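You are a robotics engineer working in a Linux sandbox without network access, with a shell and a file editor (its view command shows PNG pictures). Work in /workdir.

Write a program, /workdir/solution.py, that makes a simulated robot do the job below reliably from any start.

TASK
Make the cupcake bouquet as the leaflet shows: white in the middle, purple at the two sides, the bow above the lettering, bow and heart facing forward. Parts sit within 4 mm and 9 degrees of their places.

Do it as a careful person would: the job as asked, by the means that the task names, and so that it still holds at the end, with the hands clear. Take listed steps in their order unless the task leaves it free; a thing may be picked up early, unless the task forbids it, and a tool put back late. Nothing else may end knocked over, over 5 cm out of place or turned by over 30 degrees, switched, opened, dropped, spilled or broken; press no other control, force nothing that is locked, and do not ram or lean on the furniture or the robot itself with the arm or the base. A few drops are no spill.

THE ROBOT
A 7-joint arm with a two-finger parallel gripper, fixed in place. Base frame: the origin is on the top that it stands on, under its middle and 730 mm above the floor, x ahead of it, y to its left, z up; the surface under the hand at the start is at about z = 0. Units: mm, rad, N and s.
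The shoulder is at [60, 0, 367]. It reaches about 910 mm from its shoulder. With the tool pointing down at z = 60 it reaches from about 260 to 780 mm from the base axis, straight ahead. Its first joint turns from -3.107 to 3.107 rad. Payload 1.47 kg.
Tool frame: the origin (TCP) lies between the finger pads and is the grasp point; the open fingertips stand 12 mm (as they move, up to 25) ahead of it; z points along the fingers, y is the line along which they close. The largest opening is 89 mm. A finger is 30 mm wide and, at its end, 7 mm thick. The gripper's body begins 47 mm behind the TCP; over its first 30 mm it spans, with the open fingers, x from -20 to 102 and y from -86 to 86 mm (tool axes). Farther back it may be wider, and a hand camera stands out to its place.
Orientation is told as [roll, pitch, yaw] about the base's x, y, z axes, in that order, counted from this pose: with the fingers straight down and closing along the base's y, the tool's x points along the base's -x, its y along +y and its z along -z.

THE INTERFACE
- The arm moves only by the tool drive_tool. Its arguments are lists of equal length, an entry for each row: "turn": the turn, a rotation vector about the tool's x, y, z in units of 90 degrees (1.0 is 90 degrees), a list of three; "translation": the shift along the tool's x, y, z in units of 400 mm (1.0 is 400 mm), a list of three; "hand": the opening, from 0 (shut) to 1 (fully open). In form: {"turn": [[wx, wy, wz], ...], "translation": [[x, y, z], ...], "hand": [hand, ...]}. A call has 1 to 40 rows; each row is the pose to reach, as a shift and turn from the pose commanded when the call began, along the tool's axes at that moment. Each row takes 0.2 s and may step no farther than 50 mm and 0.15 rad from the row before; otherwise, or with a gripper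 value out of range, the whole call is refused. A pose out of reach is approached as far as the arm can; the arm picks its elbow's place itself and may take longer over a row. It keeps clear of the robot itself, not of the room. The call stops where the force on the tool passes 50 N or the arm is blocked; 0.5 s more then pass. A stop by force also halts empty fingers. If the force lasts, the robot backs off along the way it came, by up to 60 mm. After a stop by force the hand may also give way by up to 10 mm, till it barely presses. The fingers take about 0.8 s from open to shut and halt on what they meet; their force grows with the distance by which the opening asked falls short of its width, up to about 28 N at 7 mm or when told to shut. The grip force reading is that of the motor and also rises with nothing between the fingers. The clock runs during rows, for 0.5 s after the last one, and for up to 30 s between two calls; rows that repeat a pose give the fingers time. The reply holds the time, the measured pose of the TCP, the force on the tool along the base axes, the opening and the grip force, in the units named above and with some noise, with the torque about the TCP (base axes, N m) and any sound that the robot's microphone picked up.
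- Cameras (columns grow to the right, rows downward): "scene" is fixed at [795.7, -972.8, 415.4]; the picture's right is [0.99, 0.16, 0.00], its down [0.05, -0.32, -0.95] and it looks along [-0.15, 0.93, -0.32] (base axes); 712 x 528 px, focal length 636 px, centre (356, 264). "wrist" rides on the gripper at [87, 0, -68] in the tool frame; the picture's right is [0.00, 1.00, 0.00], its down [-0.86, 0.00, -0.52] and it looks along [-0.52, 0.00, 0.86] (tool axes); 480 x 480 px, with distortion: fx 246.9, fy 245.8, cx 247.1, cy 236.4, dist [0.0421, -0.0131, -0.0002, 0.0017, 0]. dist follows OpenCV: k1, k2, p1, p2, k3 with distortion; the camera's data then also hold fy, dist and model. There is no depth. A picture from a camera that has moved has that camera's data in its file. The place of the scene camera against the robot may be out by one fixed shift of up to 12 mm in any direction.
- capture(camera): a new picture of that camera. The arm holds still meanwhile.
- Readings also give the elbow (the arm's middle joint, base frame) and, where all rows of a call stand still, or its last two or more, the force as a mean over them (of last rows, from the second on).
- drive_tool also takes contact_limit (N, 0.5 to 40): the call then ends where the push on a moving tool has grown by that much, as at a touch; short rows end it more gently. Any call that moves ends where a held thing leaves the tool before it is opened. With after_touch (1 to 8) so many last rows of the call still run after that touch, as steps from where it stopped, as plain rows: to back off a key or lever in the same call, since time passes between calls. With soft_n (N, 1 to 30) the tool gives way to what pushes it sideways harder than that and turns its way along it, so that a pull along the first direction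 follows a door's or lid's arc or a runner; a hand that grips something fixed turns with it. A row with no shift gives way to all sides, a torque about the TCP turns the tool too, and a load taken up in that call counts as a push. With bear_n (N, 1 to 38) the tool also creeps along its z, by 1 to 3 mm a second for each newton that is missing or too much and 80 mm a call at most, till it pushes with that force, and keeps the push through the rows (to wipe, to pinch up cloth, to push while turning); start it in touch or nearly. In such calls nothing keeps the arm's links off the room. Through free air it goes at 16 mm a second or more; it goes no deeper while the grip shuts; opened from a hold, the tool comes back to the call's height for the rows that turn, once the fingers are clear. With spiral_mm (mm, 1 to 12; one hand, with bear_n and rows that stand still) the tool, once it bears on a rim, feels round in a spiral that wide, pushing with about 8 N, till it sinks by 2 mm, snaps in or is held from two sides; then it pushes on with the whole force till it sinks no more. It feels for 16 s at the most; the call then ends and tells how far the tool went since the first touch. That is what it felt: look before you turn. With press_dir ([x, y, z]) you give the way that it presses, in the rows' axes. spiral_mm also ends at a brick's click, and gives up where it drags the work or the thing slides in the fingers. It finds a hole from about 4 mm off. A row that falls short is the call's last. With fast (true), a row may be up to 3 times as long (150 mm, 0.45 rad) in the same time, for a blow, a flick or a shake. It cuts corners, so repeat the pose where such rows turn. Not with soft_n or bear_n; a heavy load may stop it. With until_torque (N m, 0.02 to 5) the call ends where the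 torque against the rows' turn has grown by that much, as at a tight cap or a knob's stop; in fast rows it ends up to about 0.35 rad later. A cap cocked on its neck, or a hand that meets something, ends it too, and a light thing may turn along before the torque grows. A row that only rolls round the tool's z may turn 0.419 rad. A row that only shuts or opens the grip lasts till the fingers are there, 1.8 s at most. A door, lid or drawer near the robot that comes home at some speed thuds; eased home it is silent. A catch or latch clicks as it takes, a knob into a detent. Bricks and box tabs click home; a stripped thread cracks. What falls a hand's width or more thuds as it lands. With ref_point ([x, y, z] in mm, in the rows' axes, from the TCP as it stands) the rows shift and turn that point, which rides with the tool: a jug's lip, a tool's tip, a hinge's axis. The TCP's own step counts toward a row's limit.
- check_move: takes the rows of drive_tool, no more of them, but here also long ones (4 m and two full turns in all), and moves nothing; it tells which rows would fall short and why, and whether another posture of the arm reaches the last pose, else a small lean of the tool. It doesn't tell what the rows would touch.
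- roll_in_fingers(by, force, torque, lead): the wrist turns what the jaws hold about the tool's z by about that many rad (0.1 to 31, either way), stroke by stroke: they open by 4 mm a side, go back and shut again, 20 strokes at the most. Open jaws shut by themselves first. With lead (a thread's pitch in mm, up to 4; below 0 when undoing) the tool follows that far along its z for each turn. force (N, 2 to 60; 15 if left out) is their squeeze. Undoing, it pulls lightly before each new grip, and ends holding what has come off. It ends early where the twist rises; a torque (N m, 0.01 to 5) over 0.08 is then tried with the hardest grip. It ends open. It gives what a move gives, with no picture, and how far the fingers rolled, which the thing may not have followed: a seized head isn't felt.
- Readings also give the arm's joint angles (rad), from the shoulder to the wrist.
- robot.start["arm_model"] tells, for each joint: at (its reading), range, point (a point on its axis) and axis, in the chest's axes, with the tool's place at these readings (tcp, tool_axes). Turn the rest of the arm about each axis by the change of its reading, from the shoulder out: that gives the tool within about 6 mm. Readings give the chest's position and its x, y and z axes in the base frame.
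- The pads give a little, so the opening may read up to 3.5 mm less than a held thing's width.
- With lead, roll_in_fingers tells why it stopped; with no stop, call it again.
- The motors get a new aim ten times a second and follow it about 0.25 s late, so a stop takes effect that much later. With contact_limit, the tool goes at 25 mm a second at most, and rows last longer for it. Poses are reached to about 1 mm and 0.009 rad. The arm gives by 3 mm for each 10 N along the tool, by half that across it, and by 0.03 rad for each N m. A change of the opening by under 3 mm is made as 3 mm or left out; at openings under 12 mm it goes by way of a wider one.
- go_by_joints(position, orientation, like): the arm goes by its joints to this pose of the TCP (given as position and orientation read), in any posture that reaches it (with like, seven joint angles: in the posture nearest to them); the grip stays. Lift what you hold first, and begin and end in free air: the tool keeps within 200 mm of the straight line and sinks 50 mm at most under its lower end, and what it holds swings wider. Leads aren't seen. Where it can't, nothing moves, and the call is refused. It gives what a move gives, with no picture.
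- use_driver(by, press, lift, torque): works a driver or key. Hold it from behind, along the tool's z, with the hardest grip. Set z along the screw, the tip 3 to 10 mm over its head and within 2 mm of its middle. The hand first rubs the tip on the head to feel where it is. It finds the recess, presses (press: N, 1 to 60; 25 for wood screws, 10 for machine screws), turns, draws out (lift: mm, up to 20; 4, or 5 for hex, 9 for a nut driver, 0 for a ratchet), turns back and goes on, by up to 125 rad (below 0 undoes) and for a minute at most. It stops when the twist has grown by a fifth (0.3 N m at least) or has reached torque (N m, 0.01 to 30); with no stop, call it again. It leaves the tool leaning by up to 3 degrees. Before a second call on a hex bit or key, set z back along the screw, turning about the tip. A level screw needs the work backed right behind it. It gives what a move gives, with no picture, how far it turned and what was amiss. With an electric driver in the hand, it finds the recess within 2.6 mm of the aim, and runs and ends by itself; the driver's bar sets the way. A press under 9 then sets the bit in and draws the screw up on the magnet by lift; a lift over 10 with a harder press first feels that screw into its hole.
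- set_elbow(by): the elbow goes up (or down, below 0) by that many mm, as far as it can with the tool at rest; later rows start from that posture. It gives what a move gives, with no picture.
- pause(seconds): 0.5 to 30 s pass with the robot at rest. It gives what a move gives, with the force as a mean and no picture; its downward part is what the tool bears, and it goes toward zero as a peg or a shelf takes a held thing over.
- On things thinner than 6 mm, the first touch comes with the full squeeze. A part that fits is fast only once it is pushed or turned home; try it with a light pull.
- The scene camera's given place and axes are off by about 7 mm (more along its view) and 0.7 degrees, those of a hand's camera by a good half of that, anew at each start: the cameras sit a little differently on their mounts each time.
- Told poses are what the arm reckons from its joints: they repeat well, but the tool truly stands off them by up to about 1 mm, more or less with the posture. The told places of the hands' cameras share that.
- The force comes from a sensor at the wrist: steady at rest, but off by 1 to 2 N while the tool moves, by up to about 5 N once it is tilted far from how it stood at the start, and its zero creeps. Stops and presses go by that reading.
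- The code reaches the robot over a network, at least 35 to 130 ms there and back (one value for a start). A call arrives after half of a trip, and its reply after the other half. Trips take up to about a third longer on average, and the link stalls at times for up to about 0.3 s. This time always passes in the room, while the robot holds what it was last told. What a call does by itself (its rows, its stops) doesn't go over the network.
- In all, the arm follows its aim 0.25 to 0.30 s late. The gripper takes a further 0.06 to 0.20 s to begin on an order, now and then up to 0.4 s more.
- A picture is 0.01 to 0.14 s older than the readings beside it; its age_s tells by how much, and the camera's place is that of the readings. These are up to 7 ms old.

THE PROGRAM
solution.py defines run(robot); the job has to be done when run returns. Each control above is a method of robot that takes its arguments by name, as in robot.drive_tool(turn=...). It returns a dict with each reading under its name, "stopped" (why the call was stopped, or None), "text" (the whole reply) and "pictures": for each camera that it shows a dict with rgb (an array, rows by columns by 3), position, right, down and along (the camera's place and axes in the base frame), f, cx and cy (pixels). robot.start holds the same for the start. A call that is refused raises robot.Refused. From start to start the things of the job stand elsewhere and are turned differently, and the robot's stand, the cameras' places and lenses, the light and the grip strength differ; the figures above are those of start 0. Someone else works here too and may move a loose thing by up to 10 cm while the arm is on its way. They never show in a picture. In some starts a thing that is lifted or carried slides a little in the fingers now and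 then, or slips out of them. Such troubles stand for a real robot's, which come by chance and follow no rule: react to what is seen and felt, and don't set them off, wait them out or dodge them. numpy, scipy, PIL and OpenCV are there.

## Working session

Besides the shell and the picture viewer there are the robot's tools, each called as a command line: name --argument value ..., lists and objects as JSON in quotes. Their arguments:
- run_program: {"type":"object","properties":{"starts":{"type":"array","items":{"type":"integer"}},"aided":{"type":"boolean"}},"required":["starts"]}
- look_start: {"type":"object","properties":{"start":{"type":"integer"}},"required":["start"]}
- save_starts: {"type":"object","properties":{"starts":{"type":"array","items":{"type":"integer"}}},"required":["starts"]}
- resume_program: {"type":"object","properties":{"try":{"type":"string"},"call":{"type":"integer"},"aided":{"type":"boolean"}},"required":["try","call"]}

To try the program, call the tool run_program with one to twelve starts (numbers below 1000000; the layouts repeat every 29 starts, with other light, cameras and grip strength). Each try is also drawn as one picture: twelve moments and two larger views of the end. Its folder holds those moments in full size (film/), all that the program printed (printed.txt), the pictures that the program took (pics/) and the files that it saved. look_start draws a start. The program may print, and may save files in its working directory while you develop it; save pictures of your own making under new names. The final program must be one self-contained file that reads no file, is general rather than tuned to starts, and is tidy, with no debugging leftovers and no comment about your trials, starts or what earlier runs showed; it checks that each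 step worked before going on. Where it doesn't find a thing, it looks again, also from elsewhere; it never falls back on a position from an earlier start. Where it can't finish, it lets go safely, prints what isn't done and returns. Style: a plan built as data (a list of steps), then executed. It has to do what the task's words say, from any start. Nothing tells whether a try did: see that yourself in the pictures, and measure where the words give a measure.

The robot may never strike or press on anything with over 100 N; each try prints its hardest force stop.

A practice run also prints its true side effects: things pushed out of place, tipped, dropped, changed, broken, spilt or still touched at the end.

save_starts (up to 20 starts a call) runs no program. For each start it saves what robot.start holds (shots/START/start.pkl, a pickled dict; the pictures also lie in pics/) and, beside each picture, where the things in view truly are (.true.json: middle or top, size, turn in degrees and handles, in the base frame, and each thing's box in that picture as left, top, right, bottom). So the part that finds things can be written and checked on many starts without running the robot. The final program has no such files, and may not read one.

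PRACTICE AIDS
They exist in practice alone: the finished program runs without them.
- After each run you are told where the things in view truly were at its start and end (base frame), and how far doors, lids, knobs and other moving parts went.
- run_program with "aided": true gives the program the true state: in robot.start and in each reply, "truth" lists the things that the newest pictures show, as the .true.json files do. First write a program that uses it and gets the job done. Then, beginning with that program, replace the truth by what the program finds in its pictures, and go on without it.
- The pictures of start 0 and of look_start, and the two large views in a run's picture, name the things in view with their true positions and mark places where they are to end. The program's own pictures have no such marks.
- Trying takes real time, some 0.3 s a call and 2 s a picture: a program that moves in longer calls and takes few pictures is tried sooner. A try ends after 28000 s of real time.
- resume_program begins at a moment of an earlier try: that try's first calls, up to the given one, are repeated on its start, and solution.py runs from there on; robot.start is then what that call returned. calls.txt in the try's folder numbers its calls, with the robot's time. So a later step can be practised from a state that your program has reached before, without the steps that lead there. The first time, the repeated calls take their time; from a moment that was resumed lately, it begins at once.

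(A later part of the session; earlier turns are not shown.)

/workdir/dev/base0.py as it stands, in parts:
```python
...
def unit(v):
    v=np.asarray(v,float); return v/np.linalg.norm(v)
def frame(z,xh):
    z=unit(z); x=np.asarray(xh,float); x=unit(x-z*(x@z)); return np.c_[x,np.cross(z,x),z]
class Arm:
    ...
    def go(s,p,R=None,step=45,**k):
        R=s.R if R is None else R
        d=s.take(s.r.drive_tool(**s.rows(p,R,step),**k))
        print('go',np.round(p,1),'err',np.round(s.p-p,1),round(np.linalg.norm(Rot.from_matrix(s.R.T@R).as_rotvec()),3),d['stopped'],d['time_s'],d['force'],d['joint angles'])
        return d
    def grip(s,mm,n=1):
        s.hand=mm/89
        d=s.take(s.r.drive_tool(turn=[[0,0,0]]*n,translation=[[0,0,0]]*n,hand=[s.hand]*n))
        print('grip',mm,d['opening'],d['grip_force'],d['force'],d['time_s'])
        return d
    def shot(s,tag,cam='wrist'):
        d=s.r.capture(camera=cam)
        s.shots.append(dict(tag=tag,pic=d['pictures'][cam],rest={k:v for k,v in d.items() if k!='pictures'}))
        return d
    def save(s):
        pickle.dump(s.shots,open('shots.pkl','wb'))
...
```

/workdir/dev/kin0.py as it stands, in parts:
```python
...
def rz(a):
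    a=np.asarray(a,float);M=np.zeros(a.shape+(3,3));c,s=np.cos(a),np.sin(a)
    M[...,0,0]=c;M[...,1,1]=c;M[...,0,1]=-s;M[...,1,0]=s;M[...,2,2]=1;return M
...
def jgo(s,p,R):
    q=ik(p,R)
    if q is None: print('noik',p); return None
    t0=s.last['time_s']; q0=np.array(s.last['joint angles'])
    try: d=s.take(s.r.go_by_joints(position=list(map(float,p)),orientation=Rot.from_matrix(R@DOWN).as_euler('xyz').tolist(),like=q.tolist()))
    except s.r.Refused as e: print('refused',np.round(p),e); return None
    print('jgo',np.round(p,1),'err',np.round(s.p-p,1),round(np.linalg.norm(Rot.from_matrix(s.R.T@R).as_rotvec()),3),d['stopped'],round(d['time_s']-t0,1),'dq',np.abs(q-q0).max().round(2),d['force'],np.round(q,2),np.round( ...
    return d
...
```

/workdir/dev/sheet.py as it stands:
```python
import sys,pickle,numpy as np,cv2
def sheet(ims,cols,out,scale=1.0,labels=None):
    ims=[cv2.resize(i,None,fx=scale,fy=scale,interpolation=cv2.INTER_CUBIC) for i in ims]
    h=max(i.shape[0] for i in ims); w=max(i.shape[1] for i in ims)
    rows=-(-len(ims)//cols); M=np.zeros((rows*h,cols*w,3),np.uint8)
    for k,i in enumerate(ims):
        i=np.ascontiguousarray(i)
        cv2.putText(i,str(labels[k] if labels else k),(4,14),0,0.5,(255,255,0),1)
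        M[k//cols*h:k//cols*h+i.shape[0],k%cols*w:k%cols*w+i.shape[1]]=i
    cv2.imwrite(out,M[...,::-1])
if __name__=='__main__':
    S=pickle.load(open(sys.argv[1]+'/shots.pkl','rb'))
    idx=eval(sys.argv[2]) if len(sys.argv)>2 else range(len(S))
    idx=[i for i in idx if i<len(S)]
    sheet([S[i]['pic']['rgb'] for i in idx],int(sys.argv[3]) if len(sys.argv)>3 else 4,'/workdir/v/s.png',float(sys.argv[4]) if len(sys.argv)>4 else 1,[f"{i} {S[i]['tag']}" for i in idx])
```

View /workdir/v/s1.png

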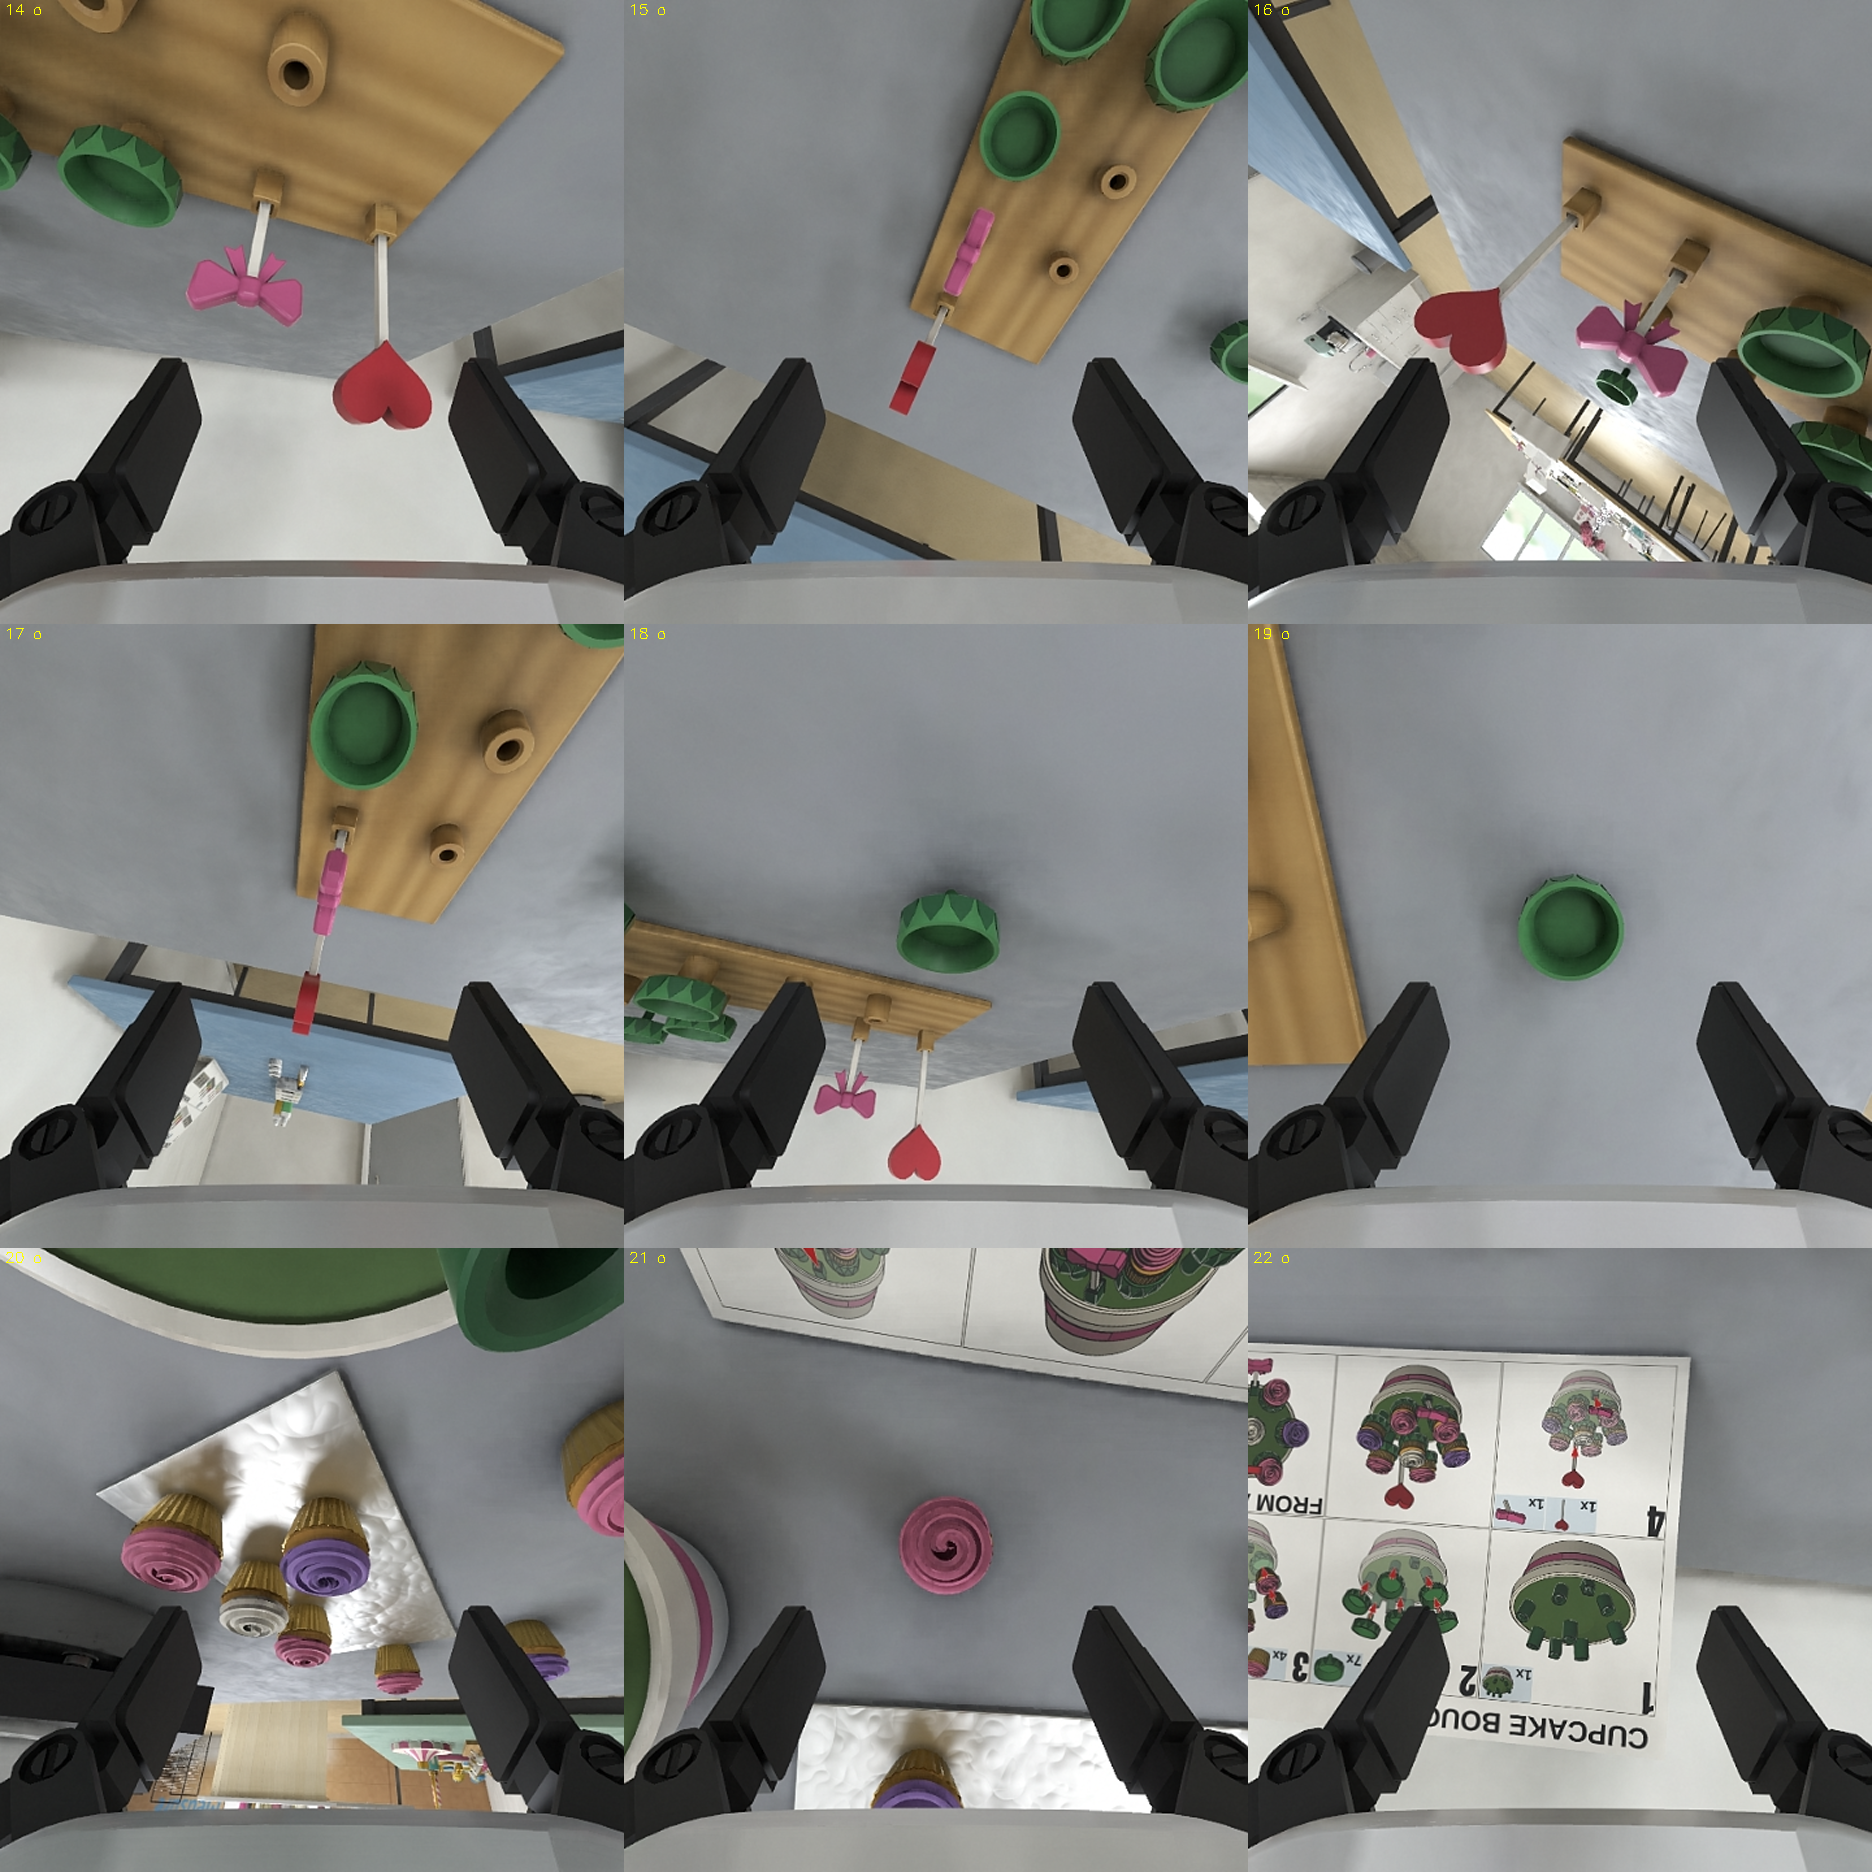

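View /workdir/v/s.png

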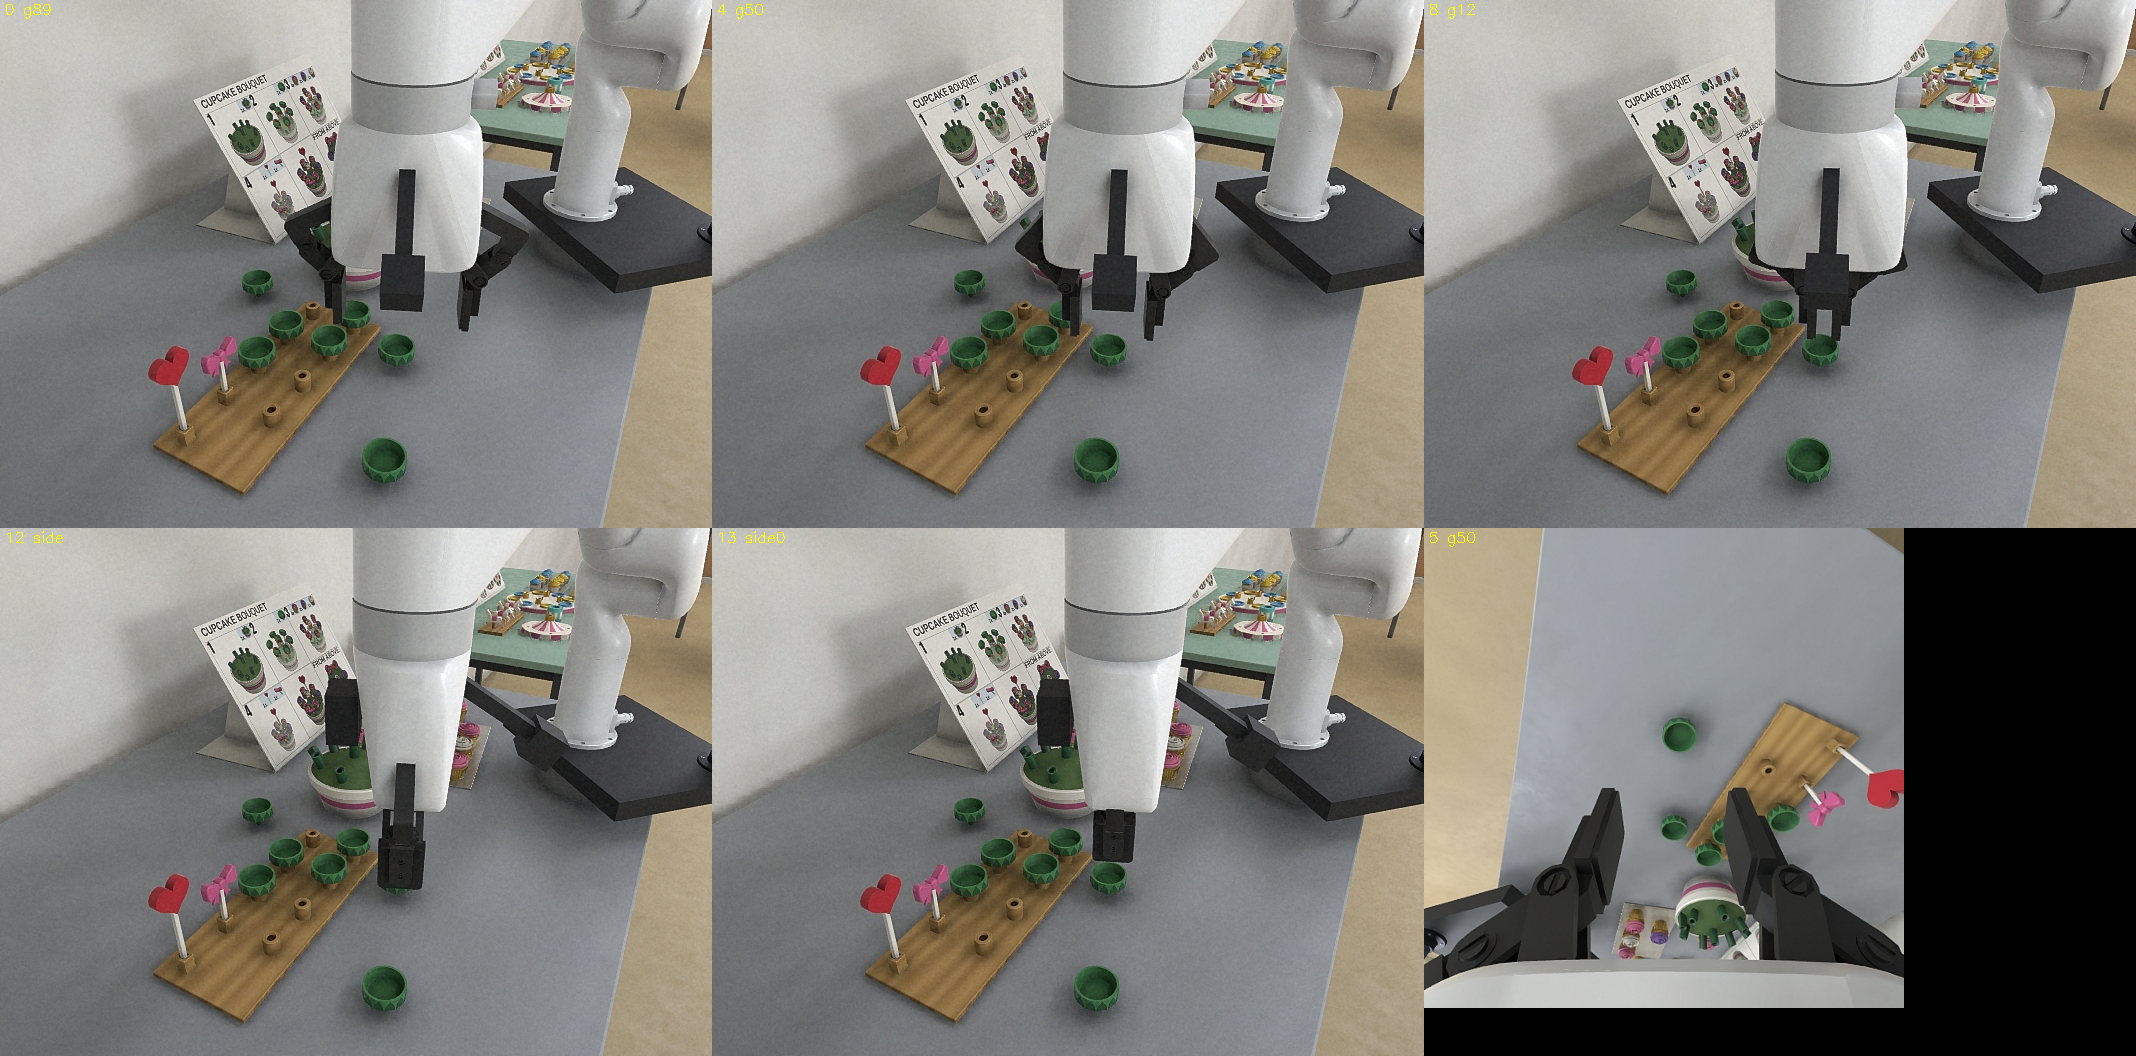

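```bash
cd /workdir; cat > dev/cam0.py <<'E'
import numpy as np,cv2,pickle,sys
from scipy.spatial.transform import Rotation as Rot
from scipy.optimize import least_squares
from scipy import ndimage as ndi
sys.path.insert(0,'/workdir/dev')
from sheet import sheet
np.set_printoptions(precision=2,suppress=True,linewidth=170)
exec(open('/workdir/dev/base0.py').read()); exec(open('/workdir/dev/kin0.py').read())
class V:
    def __init__(s,pic,corr=np.zeros(6)):
        s.pic=pic; s.rgb=pic['rgb']; s.R0=Rot.from_matrix(np.c_[pic['right'],pic['down'],pic['along']]).as_matrix(); s.p0=np.array(pic['position'],float)
        s.K=np.array([[pic['f'],0,pic['cx']],[0,pic.get('fy',pic['f']),pic['cy']],[0,0,1]]); s.D=np.array(pic.get('dist',np.zeros(5)),float); s.set(corr)
    def set(s,c):
        s.R=s.R0@Rot.from_rotvec(c[3:6]).as_matrix(); s.p=s.p0+s.R0@c[:3]; s.fs=1+(c[6] if len(c)>6 else 0); return s
    def proj(s,P):
        c=(np.asarray(P,float)-s.p)@s.R; x,y=c[...,0]/c[...,2],c[...,1]/c[...,2]; r=x*x+y*y; k1,k2,p1,p2,k3=s.D
        g=1+k1*r+k2*r*r
        return np.stack([s.fs*s.K[0,0]*(x*g+2*p1*x*y+p2*(r+2*x*x))+s.K[0,2],s.fs*s.K[1,1]*(y*g+p1*(r+2*y*y)+2*p2*x*y)+s.K[1,2]],-1)
    def ray(s,uv):
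        n=cv2.undistortPoints(np.asarray(uv,float).reshape(-1,1,2),s.K,s.D).reshape(-1,2); d=np.c_[n,np.ones(len(n))]@s.R.T
        return d/np.linalg.norm(d,axis=1)[:,None]
    def plane(s,uv,p,n=(0,0,1.)):
        d=s.ray(uv); n=np.array(n,float); return s.p+d*(((np.array(p)-s.p)@n)/(d@n))[:,None]
    def rect(s,o,ex,ey,w,h,res):
        X,Y=np.meshgrid(np.arange(-w,w,res),np.arange(-h,h,res))
        uv=s.proj(np.array(o)+X[...,None]*np.array(ex)+Y[...,None]*np.array(ey)).astype(np.float32)
        return cv2.remap(s.rgb,uv[...,0],uv[...,1],cv2.INTER_CUBIC)
def overlay(v,curves,c,half=130,k=4,gain=1):
    u=v.proj(c); M=np.array([[k,0,-(u[0]-half)*k],[0,k,-(u[1]-half)*k]],float)
    im=cv2.warpAffine(v.rgb,M,(int(2*half*k),)*2,flags=cv2.INTER_CUBIC)
    im=np.clip(im*float(gain),0,255).astype(np.uint8)
    for C in curves:
        for x,y in v.proj(C).reshape(-1,2)@M[:,:2].T+M[:,2]:
            if 0<=x<im.shape[1]-1 and 0<=y<im.shape[0]-1: im[int(x*0+y):int(y)+2,int(x):int(x)+2]=(255,60,60)
    return im
def circle(c,n,r,m=40):
    F=frame(n,[1,.01,.02]); t=np.arange(m)*2*np.pi/m
    return np.array(c)+r*(np.cos(t)[:,None]*F[:,0]+np.sin(t)[:,None]*F[:,1])
E
cat > dev/m1.py <<'E'
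exec(open('/workdir/dev/cam0.py').read())
S=pickle.load(open('runs/003_start0/shots.pkl','rb'))
vs=[V(s['pic']) for s in S[1:]]
c=np.array([533,-34,0.]); Rp=rz(np.radians(-42))
def model(rr,zr,zc,yb,zb,yh,zh):
    return np.array([[0,0,zc]]+[[rr*np.cos(t),rr*np.sin(t),zr] for t in np.arange(6)*np.pi/3]+[[0,-yb,zb],[0,yh,zh]])
P=model(68,108,118,82,98,68,108)@Rp.T+c
def holes(v):
    g=v.rgb[...,1].astype(np.float32); g=cv2.GaussianBlur(g,(0,0),.7)
    n,l,st,ce=cv2.connectedComponentsWithStats((g<22).astype(np.uint8))
    return ce[1:][(st[1:,4]>4)&(st[1:,4]<400)]
H=[holes(v) for v in vs]
corr=np.zeros(7)
for it,th in enumerate([14,8,4]):
    obs=[]
    for i,v in enumerate(vs):
        U=v.set(corr).proj(P)
        for j,u in enumerate(U):
            d=np.linalg.norm(H[i]-u,axis=1)
            if len(d) and d.min()<th: obs.append((i,j,H[i][d.argmin()]))
    def f(x):
        Q=x[7:].reshape(-1,3); U=[v.set(x[:7]).proj(Q) for v in vs]
        return np.r_[np.concatenate([U[i][j]-u for i,j,u in obs]),x[:3]/10,x[3:7]/.02,(Q-P).ravel()/100]
    r=least_squares(f,np.r_[corr,P.ravel()],loss='soft_l1',f_scale=.5); corr=r.x[:7];P=r.x[7:].reshape(-1,3)
    print(len(obs),np.sqrt(np.mean(r.fun[:2*len(obs)]**2)),corr[:3],np.degrees(corr[3:6]),corr[6])
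L=(P-c)@Rp; print(np.c_[L,np.hypot(*(L-L[0])[:,:2].T),np.degrees(np.arctan2(L[:,1]-L[0,1],L[:,0]-L[0,0]))])
pickle.dump((corr,P),open('v/m1.pkl','wb'))
sheet([overlay(vs[i].set(corr),[P],P[0],125,3.6,1.6) for i in (0,7)],2,'v/s.png')
E
python3 dev/m1.py
```

```text
46 0.3571505581900051 [-0.86 -0.14 -5.09] [ 0.04  0.05 -0.34] 0.007688108822601108
63 0.38501624673503065 [-0.94  0.12 -4.94] [ 0.16  0.04 -0.2 ] 0.006443564763533739
63 0.3850165260709482 [-0.94  0.12 -4.94] [ 0.16  0.04 -0.2 ] 0.006443254020179387
[[   1.11    3.28  114.79    0.      0.  ]
 [  66.06    3.09   97.78   64.94   -0.17]
 [  34.     59.69   96.85   65.3    59.76]
 [ -31.67   59.75   97.72   65.29  120.13]
 [ -64.06    2.86   97.27   65.17 -179.64]
 [ -31.27  -53.01   97.49   64.94 -119.91]
 [  33.54  -53.13   97.1    65.07  -60.1 ]
 [   0.82  -76.44   91.2    79.72  -90.21]
 [   1.06   69.83   94.48   66.55   90.05]]
```

View /workdir/v/s.png

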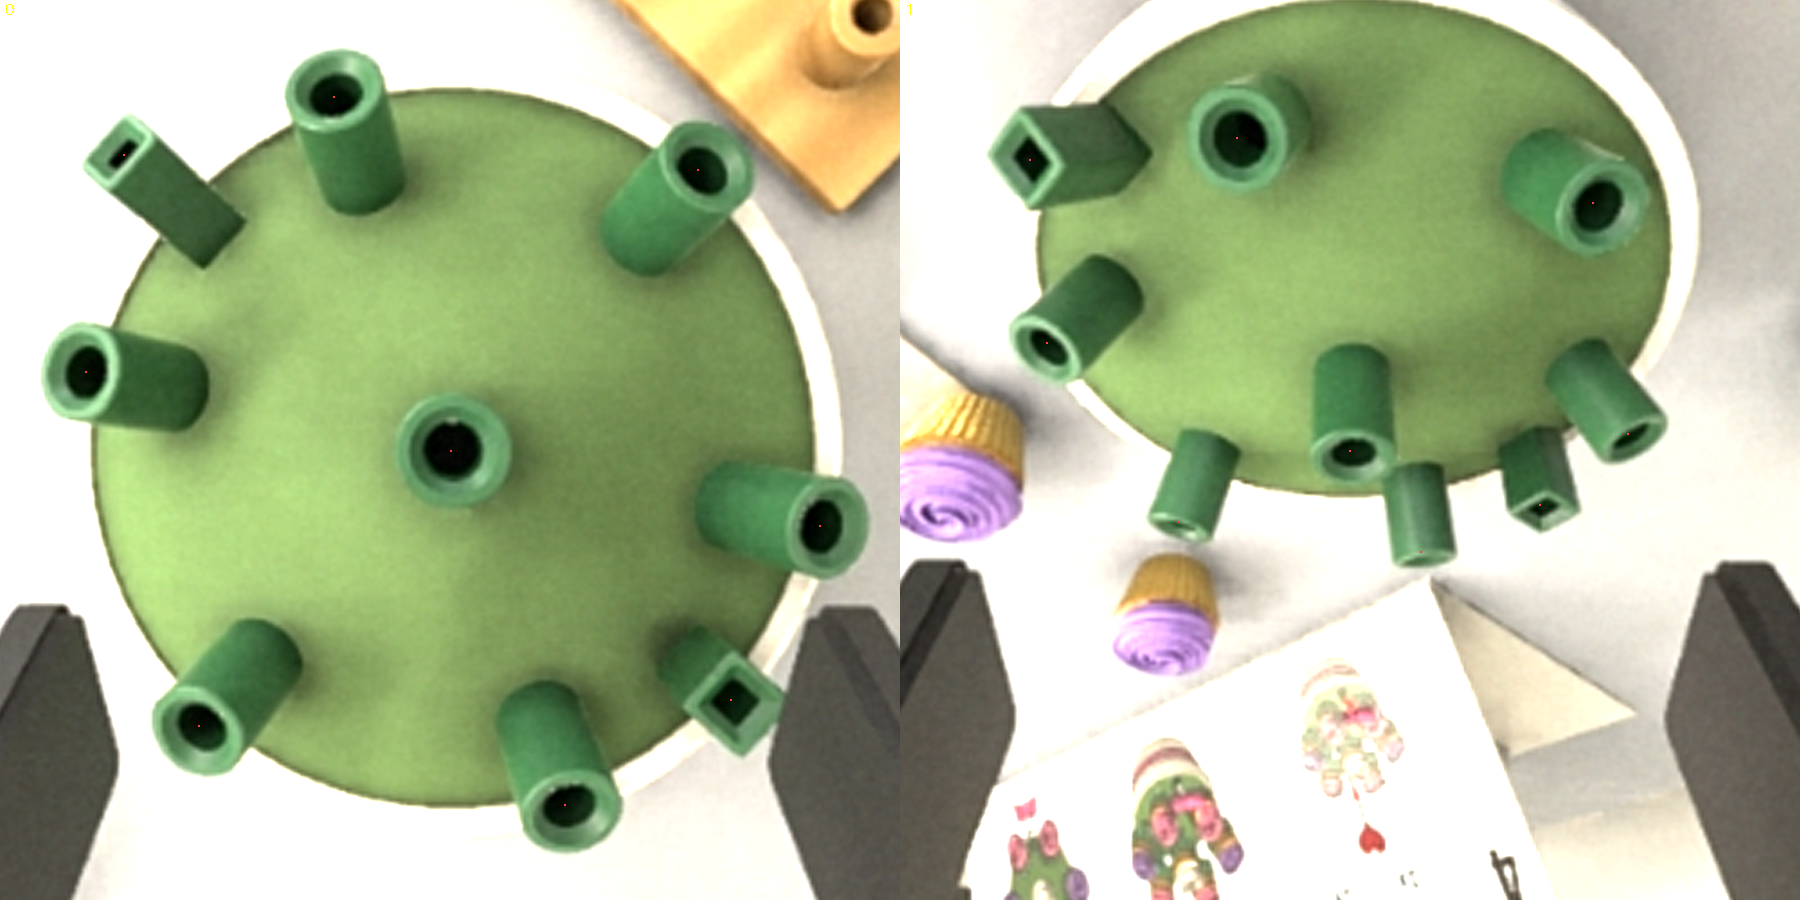

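```bash
cd /workdir; cat > dev/m2.py <<'E'
exec(open('/workdir/dev/cam0.py').read())
from scipy.optimize import minimize
S=pickle.load(open('runs/003_start0/shots.pkl','rb'))
corr,P=pickle.load(open('v/m1.pkl','rb'))
vs=[V(s['pic'],corr) for s in S[1:]]
for v in vs: v.L=np.log(cv2.GaussianBlur(v.rgb.astype(np.float32),(0,0),.6)+20)
def samp(v,u): return np.stack([ndi.map_coordinates(v.L[...,k],[u[:,1],u[:,0]],order=1) for k in range(3)],1)
def edge(v,C):
    u=v.proj(C); t=np.gradient(u,axis=0); n=np.c_[-t[:,1],t[:,0]]; n/=np.linalg.norm(n,axis=1)[:,None]+1e-9
    return np.sqrt(np.linalg.norm(samp(v,u+.7*n)-samp(v,u-.7*n),axis=1)).mean()
c=np.r_[P[1:7,:2].mean(0),0]
def lines(v,j,al,R,h):
    rad=unit(np.r_[(P[j]-c)[:2],0]); a=rad*np.sin(al)+np.array([0,0,np.cos(al)]); s=np.linspace(-16,h-1,14)[:,None]
    if j<7:
        w=v.p-P[j]; w-=a*(w@a); D=np.linalg.norm(w); w/=D; t=np.cross(a,w)
        out=[circle(P[j]+a*h,a,R)]
        if D>35: out+=[P[j]+s*a+R*(w*R/D+g*t*np.sqrt(1-R*R/D/D)) for g in(1,-1)]
        return out
    t=np.cross([0,0,1],rad); b=np.cross(a,t)
    cs=[t+b,t-b,-t-b,-t+b]
    return [P[j]+s*a+R*k for k in cs]+[P[j]+a*h+R*(cs[k]+np.linspace(.15,.85,8)[:,None]*(cs[k-1]-cs[k])) for k in range(4)]
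res={}
for js,a0,R0 in [([0],0,8)]+[([j],25,8) for j in range(1,7)]+[(range(1,7),25,8),([7],40,6.5),([8],3,6.5)]:
    f=lambda x:-sum(edge(v,C) for v in vs for j in js for C in lines(v,j,np.radians(x[0]),x[1],x[2]))
    r=min((minimize(f,[a0+d,R0,2.5],method='Nelder-Mead',options=dict(xatol=.02,fatol=1e-3,initial_simplex=np.array([a0+d,R0,2.5])+np.r_[[[0,0,0]],np.diag([2,.4,.6])])) for d in(-5,0,5)),key=lambda r:r.fun)
    print(js,r.x,r.fun)
    for j in js: res[j]=r.x
for x0 in [(81,68),(76,70),(78,72)]:
    r=minimize(lambda x:-sum(edge(v,circle(c+[0,0,x[1]],[0,0,1],x[0],100)) for v in vs),x0,method='Nelder-Mead'); print(r.x,r.fun)
sheet([overlay(vs[i],[C for j in range(9) for C in lines(vs[i],j,np.radians(res[j][0]),*res[j][1:])],P[0],125,3.6,1.6) for i in (4,7)],2,'v/s.png')
E
python3 dev/m2.py
```

```text
[0] [14.19  4.22  1.17] -19.223546981811523
[1] [31.    8.29  2.43] -16.317581176757812
[2] [19.48  8.74  1.77] -14.979975700378418
[3] [19.96  8.83  1.59] -14.920318603515625
[4] [26.27  8.22  4.17] -11.847879409790039
[5] [18.44  8.61  1.62] -13.332865715026855
[6] [26.3   8.63  0.78] -16.59716796875
range(1, 7) [21.77  8.76  1.51] -86.01836395263672
[7] [34.61  6.51  0.87] -49.1353874206543
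[8] [-2.22  6.76  2.3 ] -42.724334716796875
[80.61 67.5 ] -4.430582046508789
[80.61 67.5 ] -4.430581569671631
[74.23 69.24] -6.757262229919434
```

View /workdir/v/s.png

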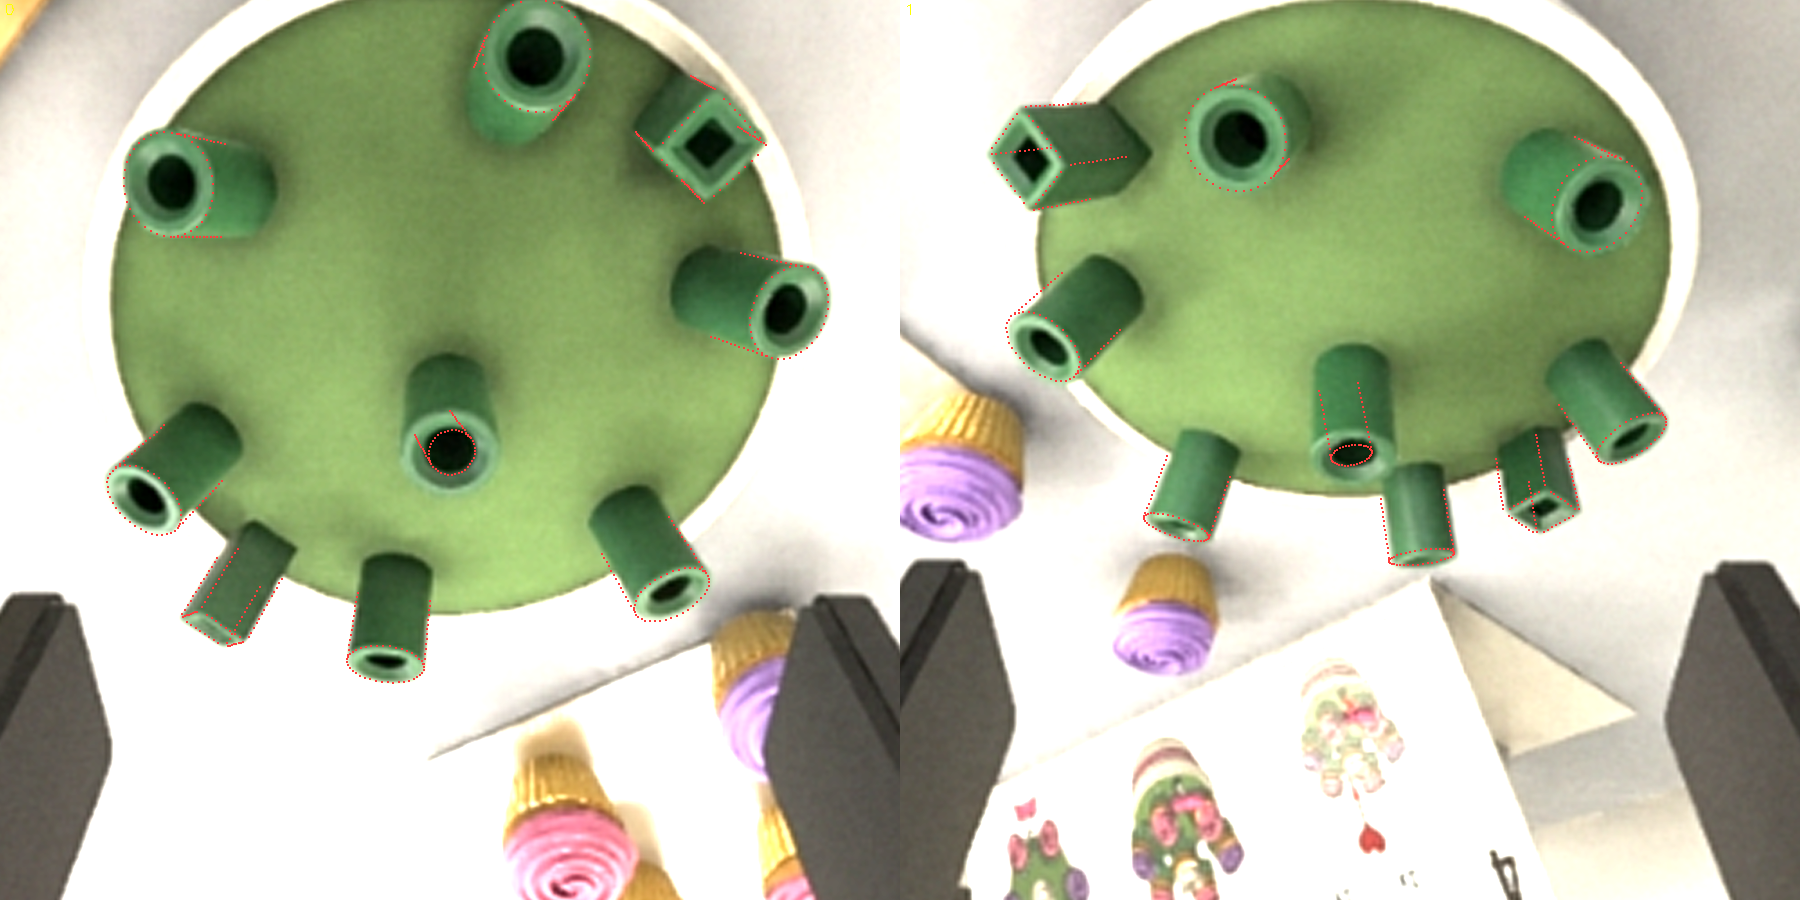

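```bash
cd /workdir; cat > dev/e3.py <<'E'
def tr(a,name,near):
    d=a.shot('s','scene')
    t=min([t for t in d['truth'] if name in t['name']],key=lambda t:np.linalg.norm(np.array(t['centre'])-near))
    print('TRUTH',t['name'],t['centre'],t['yaw'],t['tilt'],t['size'],[ (t['centre'],t['yaw']) for t in d['truth'] if 'pot' in t['name']])
def run(robot):
    a=Arm(robot)
    Rp=rz(np.radians(-42)); c=np.array([533,-34,0.])+Rp@[1.1,3.25,0]
    Z=np.array([0,0,1.])
    al=np.radians(24)
    socks=[(c+[0,0,117.5],Z)]
    rad=Rp@[-1,0,0]; ax=rad*np.sin(al)+Z*np.cos(al); socks.append((c+rad*65.1+Z*97.4+ax*2.7,ax))
    for cup,(m,ax) in zip([[378,124,47],[601,147,37]],socks):
        cup=np.array(cup,float); R=frame(-Z,[0,1,0])
        a.jgo(cup+Z*220,R); a.grip(64); a.go(cup+Z*70,R); a.shot('pre'); a.go(cup+Z*20,R); a.go(cup+Z*8,R); a.shot('at')
        a.grip(0); a.go(cup+Z*50,R); a.shot('held'); a.go(cup+Z*220,R); tr(a,'stem cup',a.p)
        R=frame(-ax,[0,1,0])
        a.jgo(m+ax*140,R); a.go(m+ax*70,R); a.shot('pre2'); a.go(m+ax*50,R); tr(a,'stem cup',a.p)
        for h in [44,41,38,35,32,29,26,24,22]:
            d=a.go(m+ax*h,R,contact_limit=15); print('   ',(a.p-m)@ax,d['moment'],[l for l in d['text'].split('\n') if l.split(':')[0] not in robot.start])
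            if d['stopped']: break
        tr(a,'stem cup',a.p)
        a.grip(62); a.go(a.p+ax*80); a.shot('after'); tr(a,'stem cup',m); a.go(a.p+Z*60)
    ck=np.array([650,-174,4.]); R=frame(-Z,[.3,-1,0])
    a.jgo(ck+Z*250,R); a.grip(66); a.go(ck+Z*100,R); a.shot('pre'); a.go(ck+Z*60,R); a.go(ck+Z*42,R); a.shot('at')
    for o in [52,51,50,49,48,47,46]:
        a.grip(o+4); d=a.grip(o)
        if d['grip_force']>3: break
    a.shot('g')
    a.go(ck+Z*100,R); a.shot('held'); print(a.last['opening'],a.last['grip_force']); tr(a,'cupcake',a.p)
    a.go(ck+Z*280,R)
    m,ax=socks[1]; R=frame(-ax,rad)
    a.jgo(m+ax*160,R); print(a.last['opening'],a.last['grip_force']); a.go(m+ax*80,R); a.shot('pre2'); a.go(m+ax*65,R); tr(a,'cupcake',a.p)
    for h in [55,50,47,44,42,40,38]:
        d=a.go(m+ax*h,R,contact_limit=3); print('   ',(a.p-m)@ax,d['moment'],d['grip_force'],[l for l in d['text'].split('\n') if l.split(':')[0] not in robot.start])
        if d['stopped']: break
    tr(a,'cupcake',a.p);a.shot('in')
    a.grip(62); a.go(a.p+ax*80); a.shot('after'); tr(a,'cupcake',m); tr(a,'stem cup',m); a.go(a.p+Z*60)
    a.save()
E
sed -i "s/,d\['force'\],d\['joint angles'\])/,d['force'])/" dev/base0.py
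cat dev/base0.py dev/kin0.py dev/e3.py > solution.py
```

```text
(no output)
```

run_program --starts '[0]' --aided true

```text
start 0: the program ran to its end; ended at 98 s after 106 calls; force stops 0; side effects: none; picture: runs/005_start0/film.png
truly, at the start (base frame, mm): bouquet pot middle [533.0, -34.0, 59.0], turned -42.0 degrees; green stem cup middle [156.0, 225.0, 27.0], turned -65.0 degrees; green stem cup middle [195.0, 69.0, 19.0], turned 160.0 degrees; green stem cup middle [329.0, 173.0, 29.0], turned -45.0 degrees; green stem cup middle [264.0, 7.0, 19.0], turned 113.0 degrees; green stem cup middle [355.0, -27.0, 15.0], turned 151.0 degrees; green stem cup middle [601.0, 147.0, 19.0], turned 73.0 degrees; green stem cup middle [378.0, 124.0, 29.0], turned -45.0 degrees; white rose cupcake middle [616.0, -304.0, 28.0], turned -149.0 degrees; purple rose cupcake middle [760.0, -113.0, 24.0], turned 64.0 degrees; pink rose cupcake middle [580.0, -243.0, 28.0], turned -55.0 degrees; pink rose cupcake middle [792.0, -420.0, 26.0], turned -169.0 degrees; purple rose cupcake middle [650.0, -174.0, 28.0], turned 1.0 degrees; pink rose cupcake middle [652.0, -364.0, 28.0], turned 86.0 degrees; pink rose cupcake middle [680.0, -266.0, 28.0], turned 133.0 degrees; pink bow pick middle [279.0, 223.0, 55.0], turned -45.0 degrees
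truly, at the end (base frame, mm): bouquet pot middle [534.0, -34.0, 59.0], turned -42.0 degrees; green stem cup middle [155.0, 225.0, 27.0], turned -65.0 degrees; green stem cup middle [195.0, 69.0, 19.0], turned 160.0 degrees; green stem cup middle [328.0, 173.0, 29.0], turned -45.0 degrees; green stem cup middle [264.0, 7.0, 19.0], turned 113.0 degrees; green stem cup middle [355.0, -27.0, 15.0], turned 151.0 degrees; green stem cup middle [487.0, 13.0, 99.0], turned 69.0 degrees; green stem cup middle [536.0, -32.0, 117.0], turned -36.0 degrees; white rose cupcake middle [616.0, -304.0, 28.0], turned -149.0 degrees; purple rose cupcake middle [760.0, -113.0, 24.0], turned 64.0 degrees; pink rose cupcake middle [580.0, -243.0, 28.0], turned -55.0 degrees; pink rose cupcake middle [792.0, -420.0, 26.0], turned -169.0 degrees; purple rose cupcake middle [477.0, 22.0, 124.0], turned -146.0 degrees; pink rose cupcake middle [652.0, -364.0, 28.0], turned 86.0 degrees; pink rose cupcake middle [680.0, -266.0, 28.0], turned 133.0 degrees; pink bow pick middle [279.0, 223.0, 55.0], turned -45.0 degrees
6.3
grip 52 51.7 0.1 [-0.2, -0.2, -0.1] 67.6
grip 55 54.3 0.1 [-0.2, -0.1, -0.1] 68.9
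grip 51 50.4 0.0 [-0.2, -0.1, -0.1] 70.2
grip 54 54.3 0.0 [-0.2, 0.0, -0.1] 71.6
grip 50 50.4 0.1 [-0.2, -0.1, -0.1] 72.6
grip 53 53.6 0.0 [-0.2, -0.1, 0.0] 73.9
grip 49 49.6 0.1 [-0.2, -0.2, 0.0] 74.9
grip 52 52.4 0.0 [-0.1, -0.1, -0.1] 76.2
grip 48 47.7 0.4 [-0.2, 0.0, -0.1] 77.2
grip 51 50.4 0.1 [-0.1, -0.1, -0.1] 78.6
grip 47 46.7 0.7 [0.0, 0.0, 0.1] 79.9
grip 50 49.6 0.1 [0.0, -0.1, -0.3] 81.2
grip 46 46.0 1.1 [-0.2, 0.0, 0.4] 82.5
go [ 650. -174.  104.] err [-1.2 -0.1 -1.3] 0.001 None 83.7 [-0.2, 0.0, -0.7]
46.0 0.5
TRUTH purple rose cupcake [649.0, -174.0, 86.0] 1.0 0 [50.0, 50.0, 48.0] [([534.0, -34.0, 59.0], -42.0)]
go [ 650. -174.  284.] err [-0.1  0.5  0.6] 0.001 None 85.5 [-0.2, -0.1, -0.6]
jgo [438.4  55.5 246. ] err [-0.  -0.1  0.1] 0.004 None 3.8 dq 2.64 [-0.3, -0.2, -1.2] [ 0.23 -0.29  0.04  2.67 -0.61  0.62 -1.66] [-0.02  0.    0.02 -0.    0.01 -0.   -0.01]
46.0 0.4
go [462.6  33.7 173. ] err [0.5 0.6 0.6] 0.004 None 90.3 [-0.2, 0.0, -0.8]
go [467.2  29.7 159.2] err [ 0.3 -0.7 -0.2] 0.003 None 91.2 [-0.3, 0.2, -0.7]
TRUTH purple rose cupcake [473.0, 23.0, 138.0] -147.0 24 [50.0, 50.0, 48.0] [([534.0, -34.0, 59.0], -42.0)]
go [470.2  26.9 150.1] err [-0.5  0.6 -1.1] 0.007 None 92.4 [-0.3, 0.1, -1.0]
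    54.278962421423316 [-0.05, -0.09, 0.01] 1.1 ["joints allow a turn about the tool's z of: [4.363, -1.745]"]
go [471.7  25.6 145.5] err [ 0.1 -0.4  0.9] 0.007 None 93.2 [-0.7, 0.6, -0.5]
    50.64302149091926 [-0.06, -0.12, 0.02] 0.9 ["joints allow a turn about the tool's z of: [4.363, -1.745]"]
go [472.6  24.8 142.8] err [-0.5  0.4  0.9] 0.003 stopped in row 1: the held thing left the tool; the commanded pose is now the measured one 94.3 [-0.5, 0.0, -0.8]
    48.08576948579407 [-0.05, -0.12, 0.02] 0.8 ["joints allow a turn about the tool's z of: [4.363, -1.745]", 'stopped in row 1: the held thing left the tool; the commanded pose is now the measured one']
TRUTH purple rose cupcake [478.0, 20.0, 125.0] -146.0 22 [50.0, 50.0, 48.0] [([534.0, -34.0, 59.0], -42.0)]
grip 62 61.9 0.1 [-0.6, 0.1, -0.6] 95.7
go [448.   47.1 216.8] err [-0.7 -0.2  0.5] 0.002 None 97.0 [-0.4, -0.1, -0.8]
TRUTH purple rose cupcake [477.0, 22.0, 124.0] -146.0 26 [50.0, 50.0, 48.0] [([534.0, -34.0, 59.0], -42.0)]
TRUTH green stem cup [487.0, 13.0, 99.0] 69.0 26 [50.0, 50.0, 37.0] [([534.0, -34.0, 59.0], -42.0)]
go [447.3  46.9 277.3] err [ 1.   0.6 -0.2] 0.002 None 98.3 [0.1, 0.1, -0.6]
```

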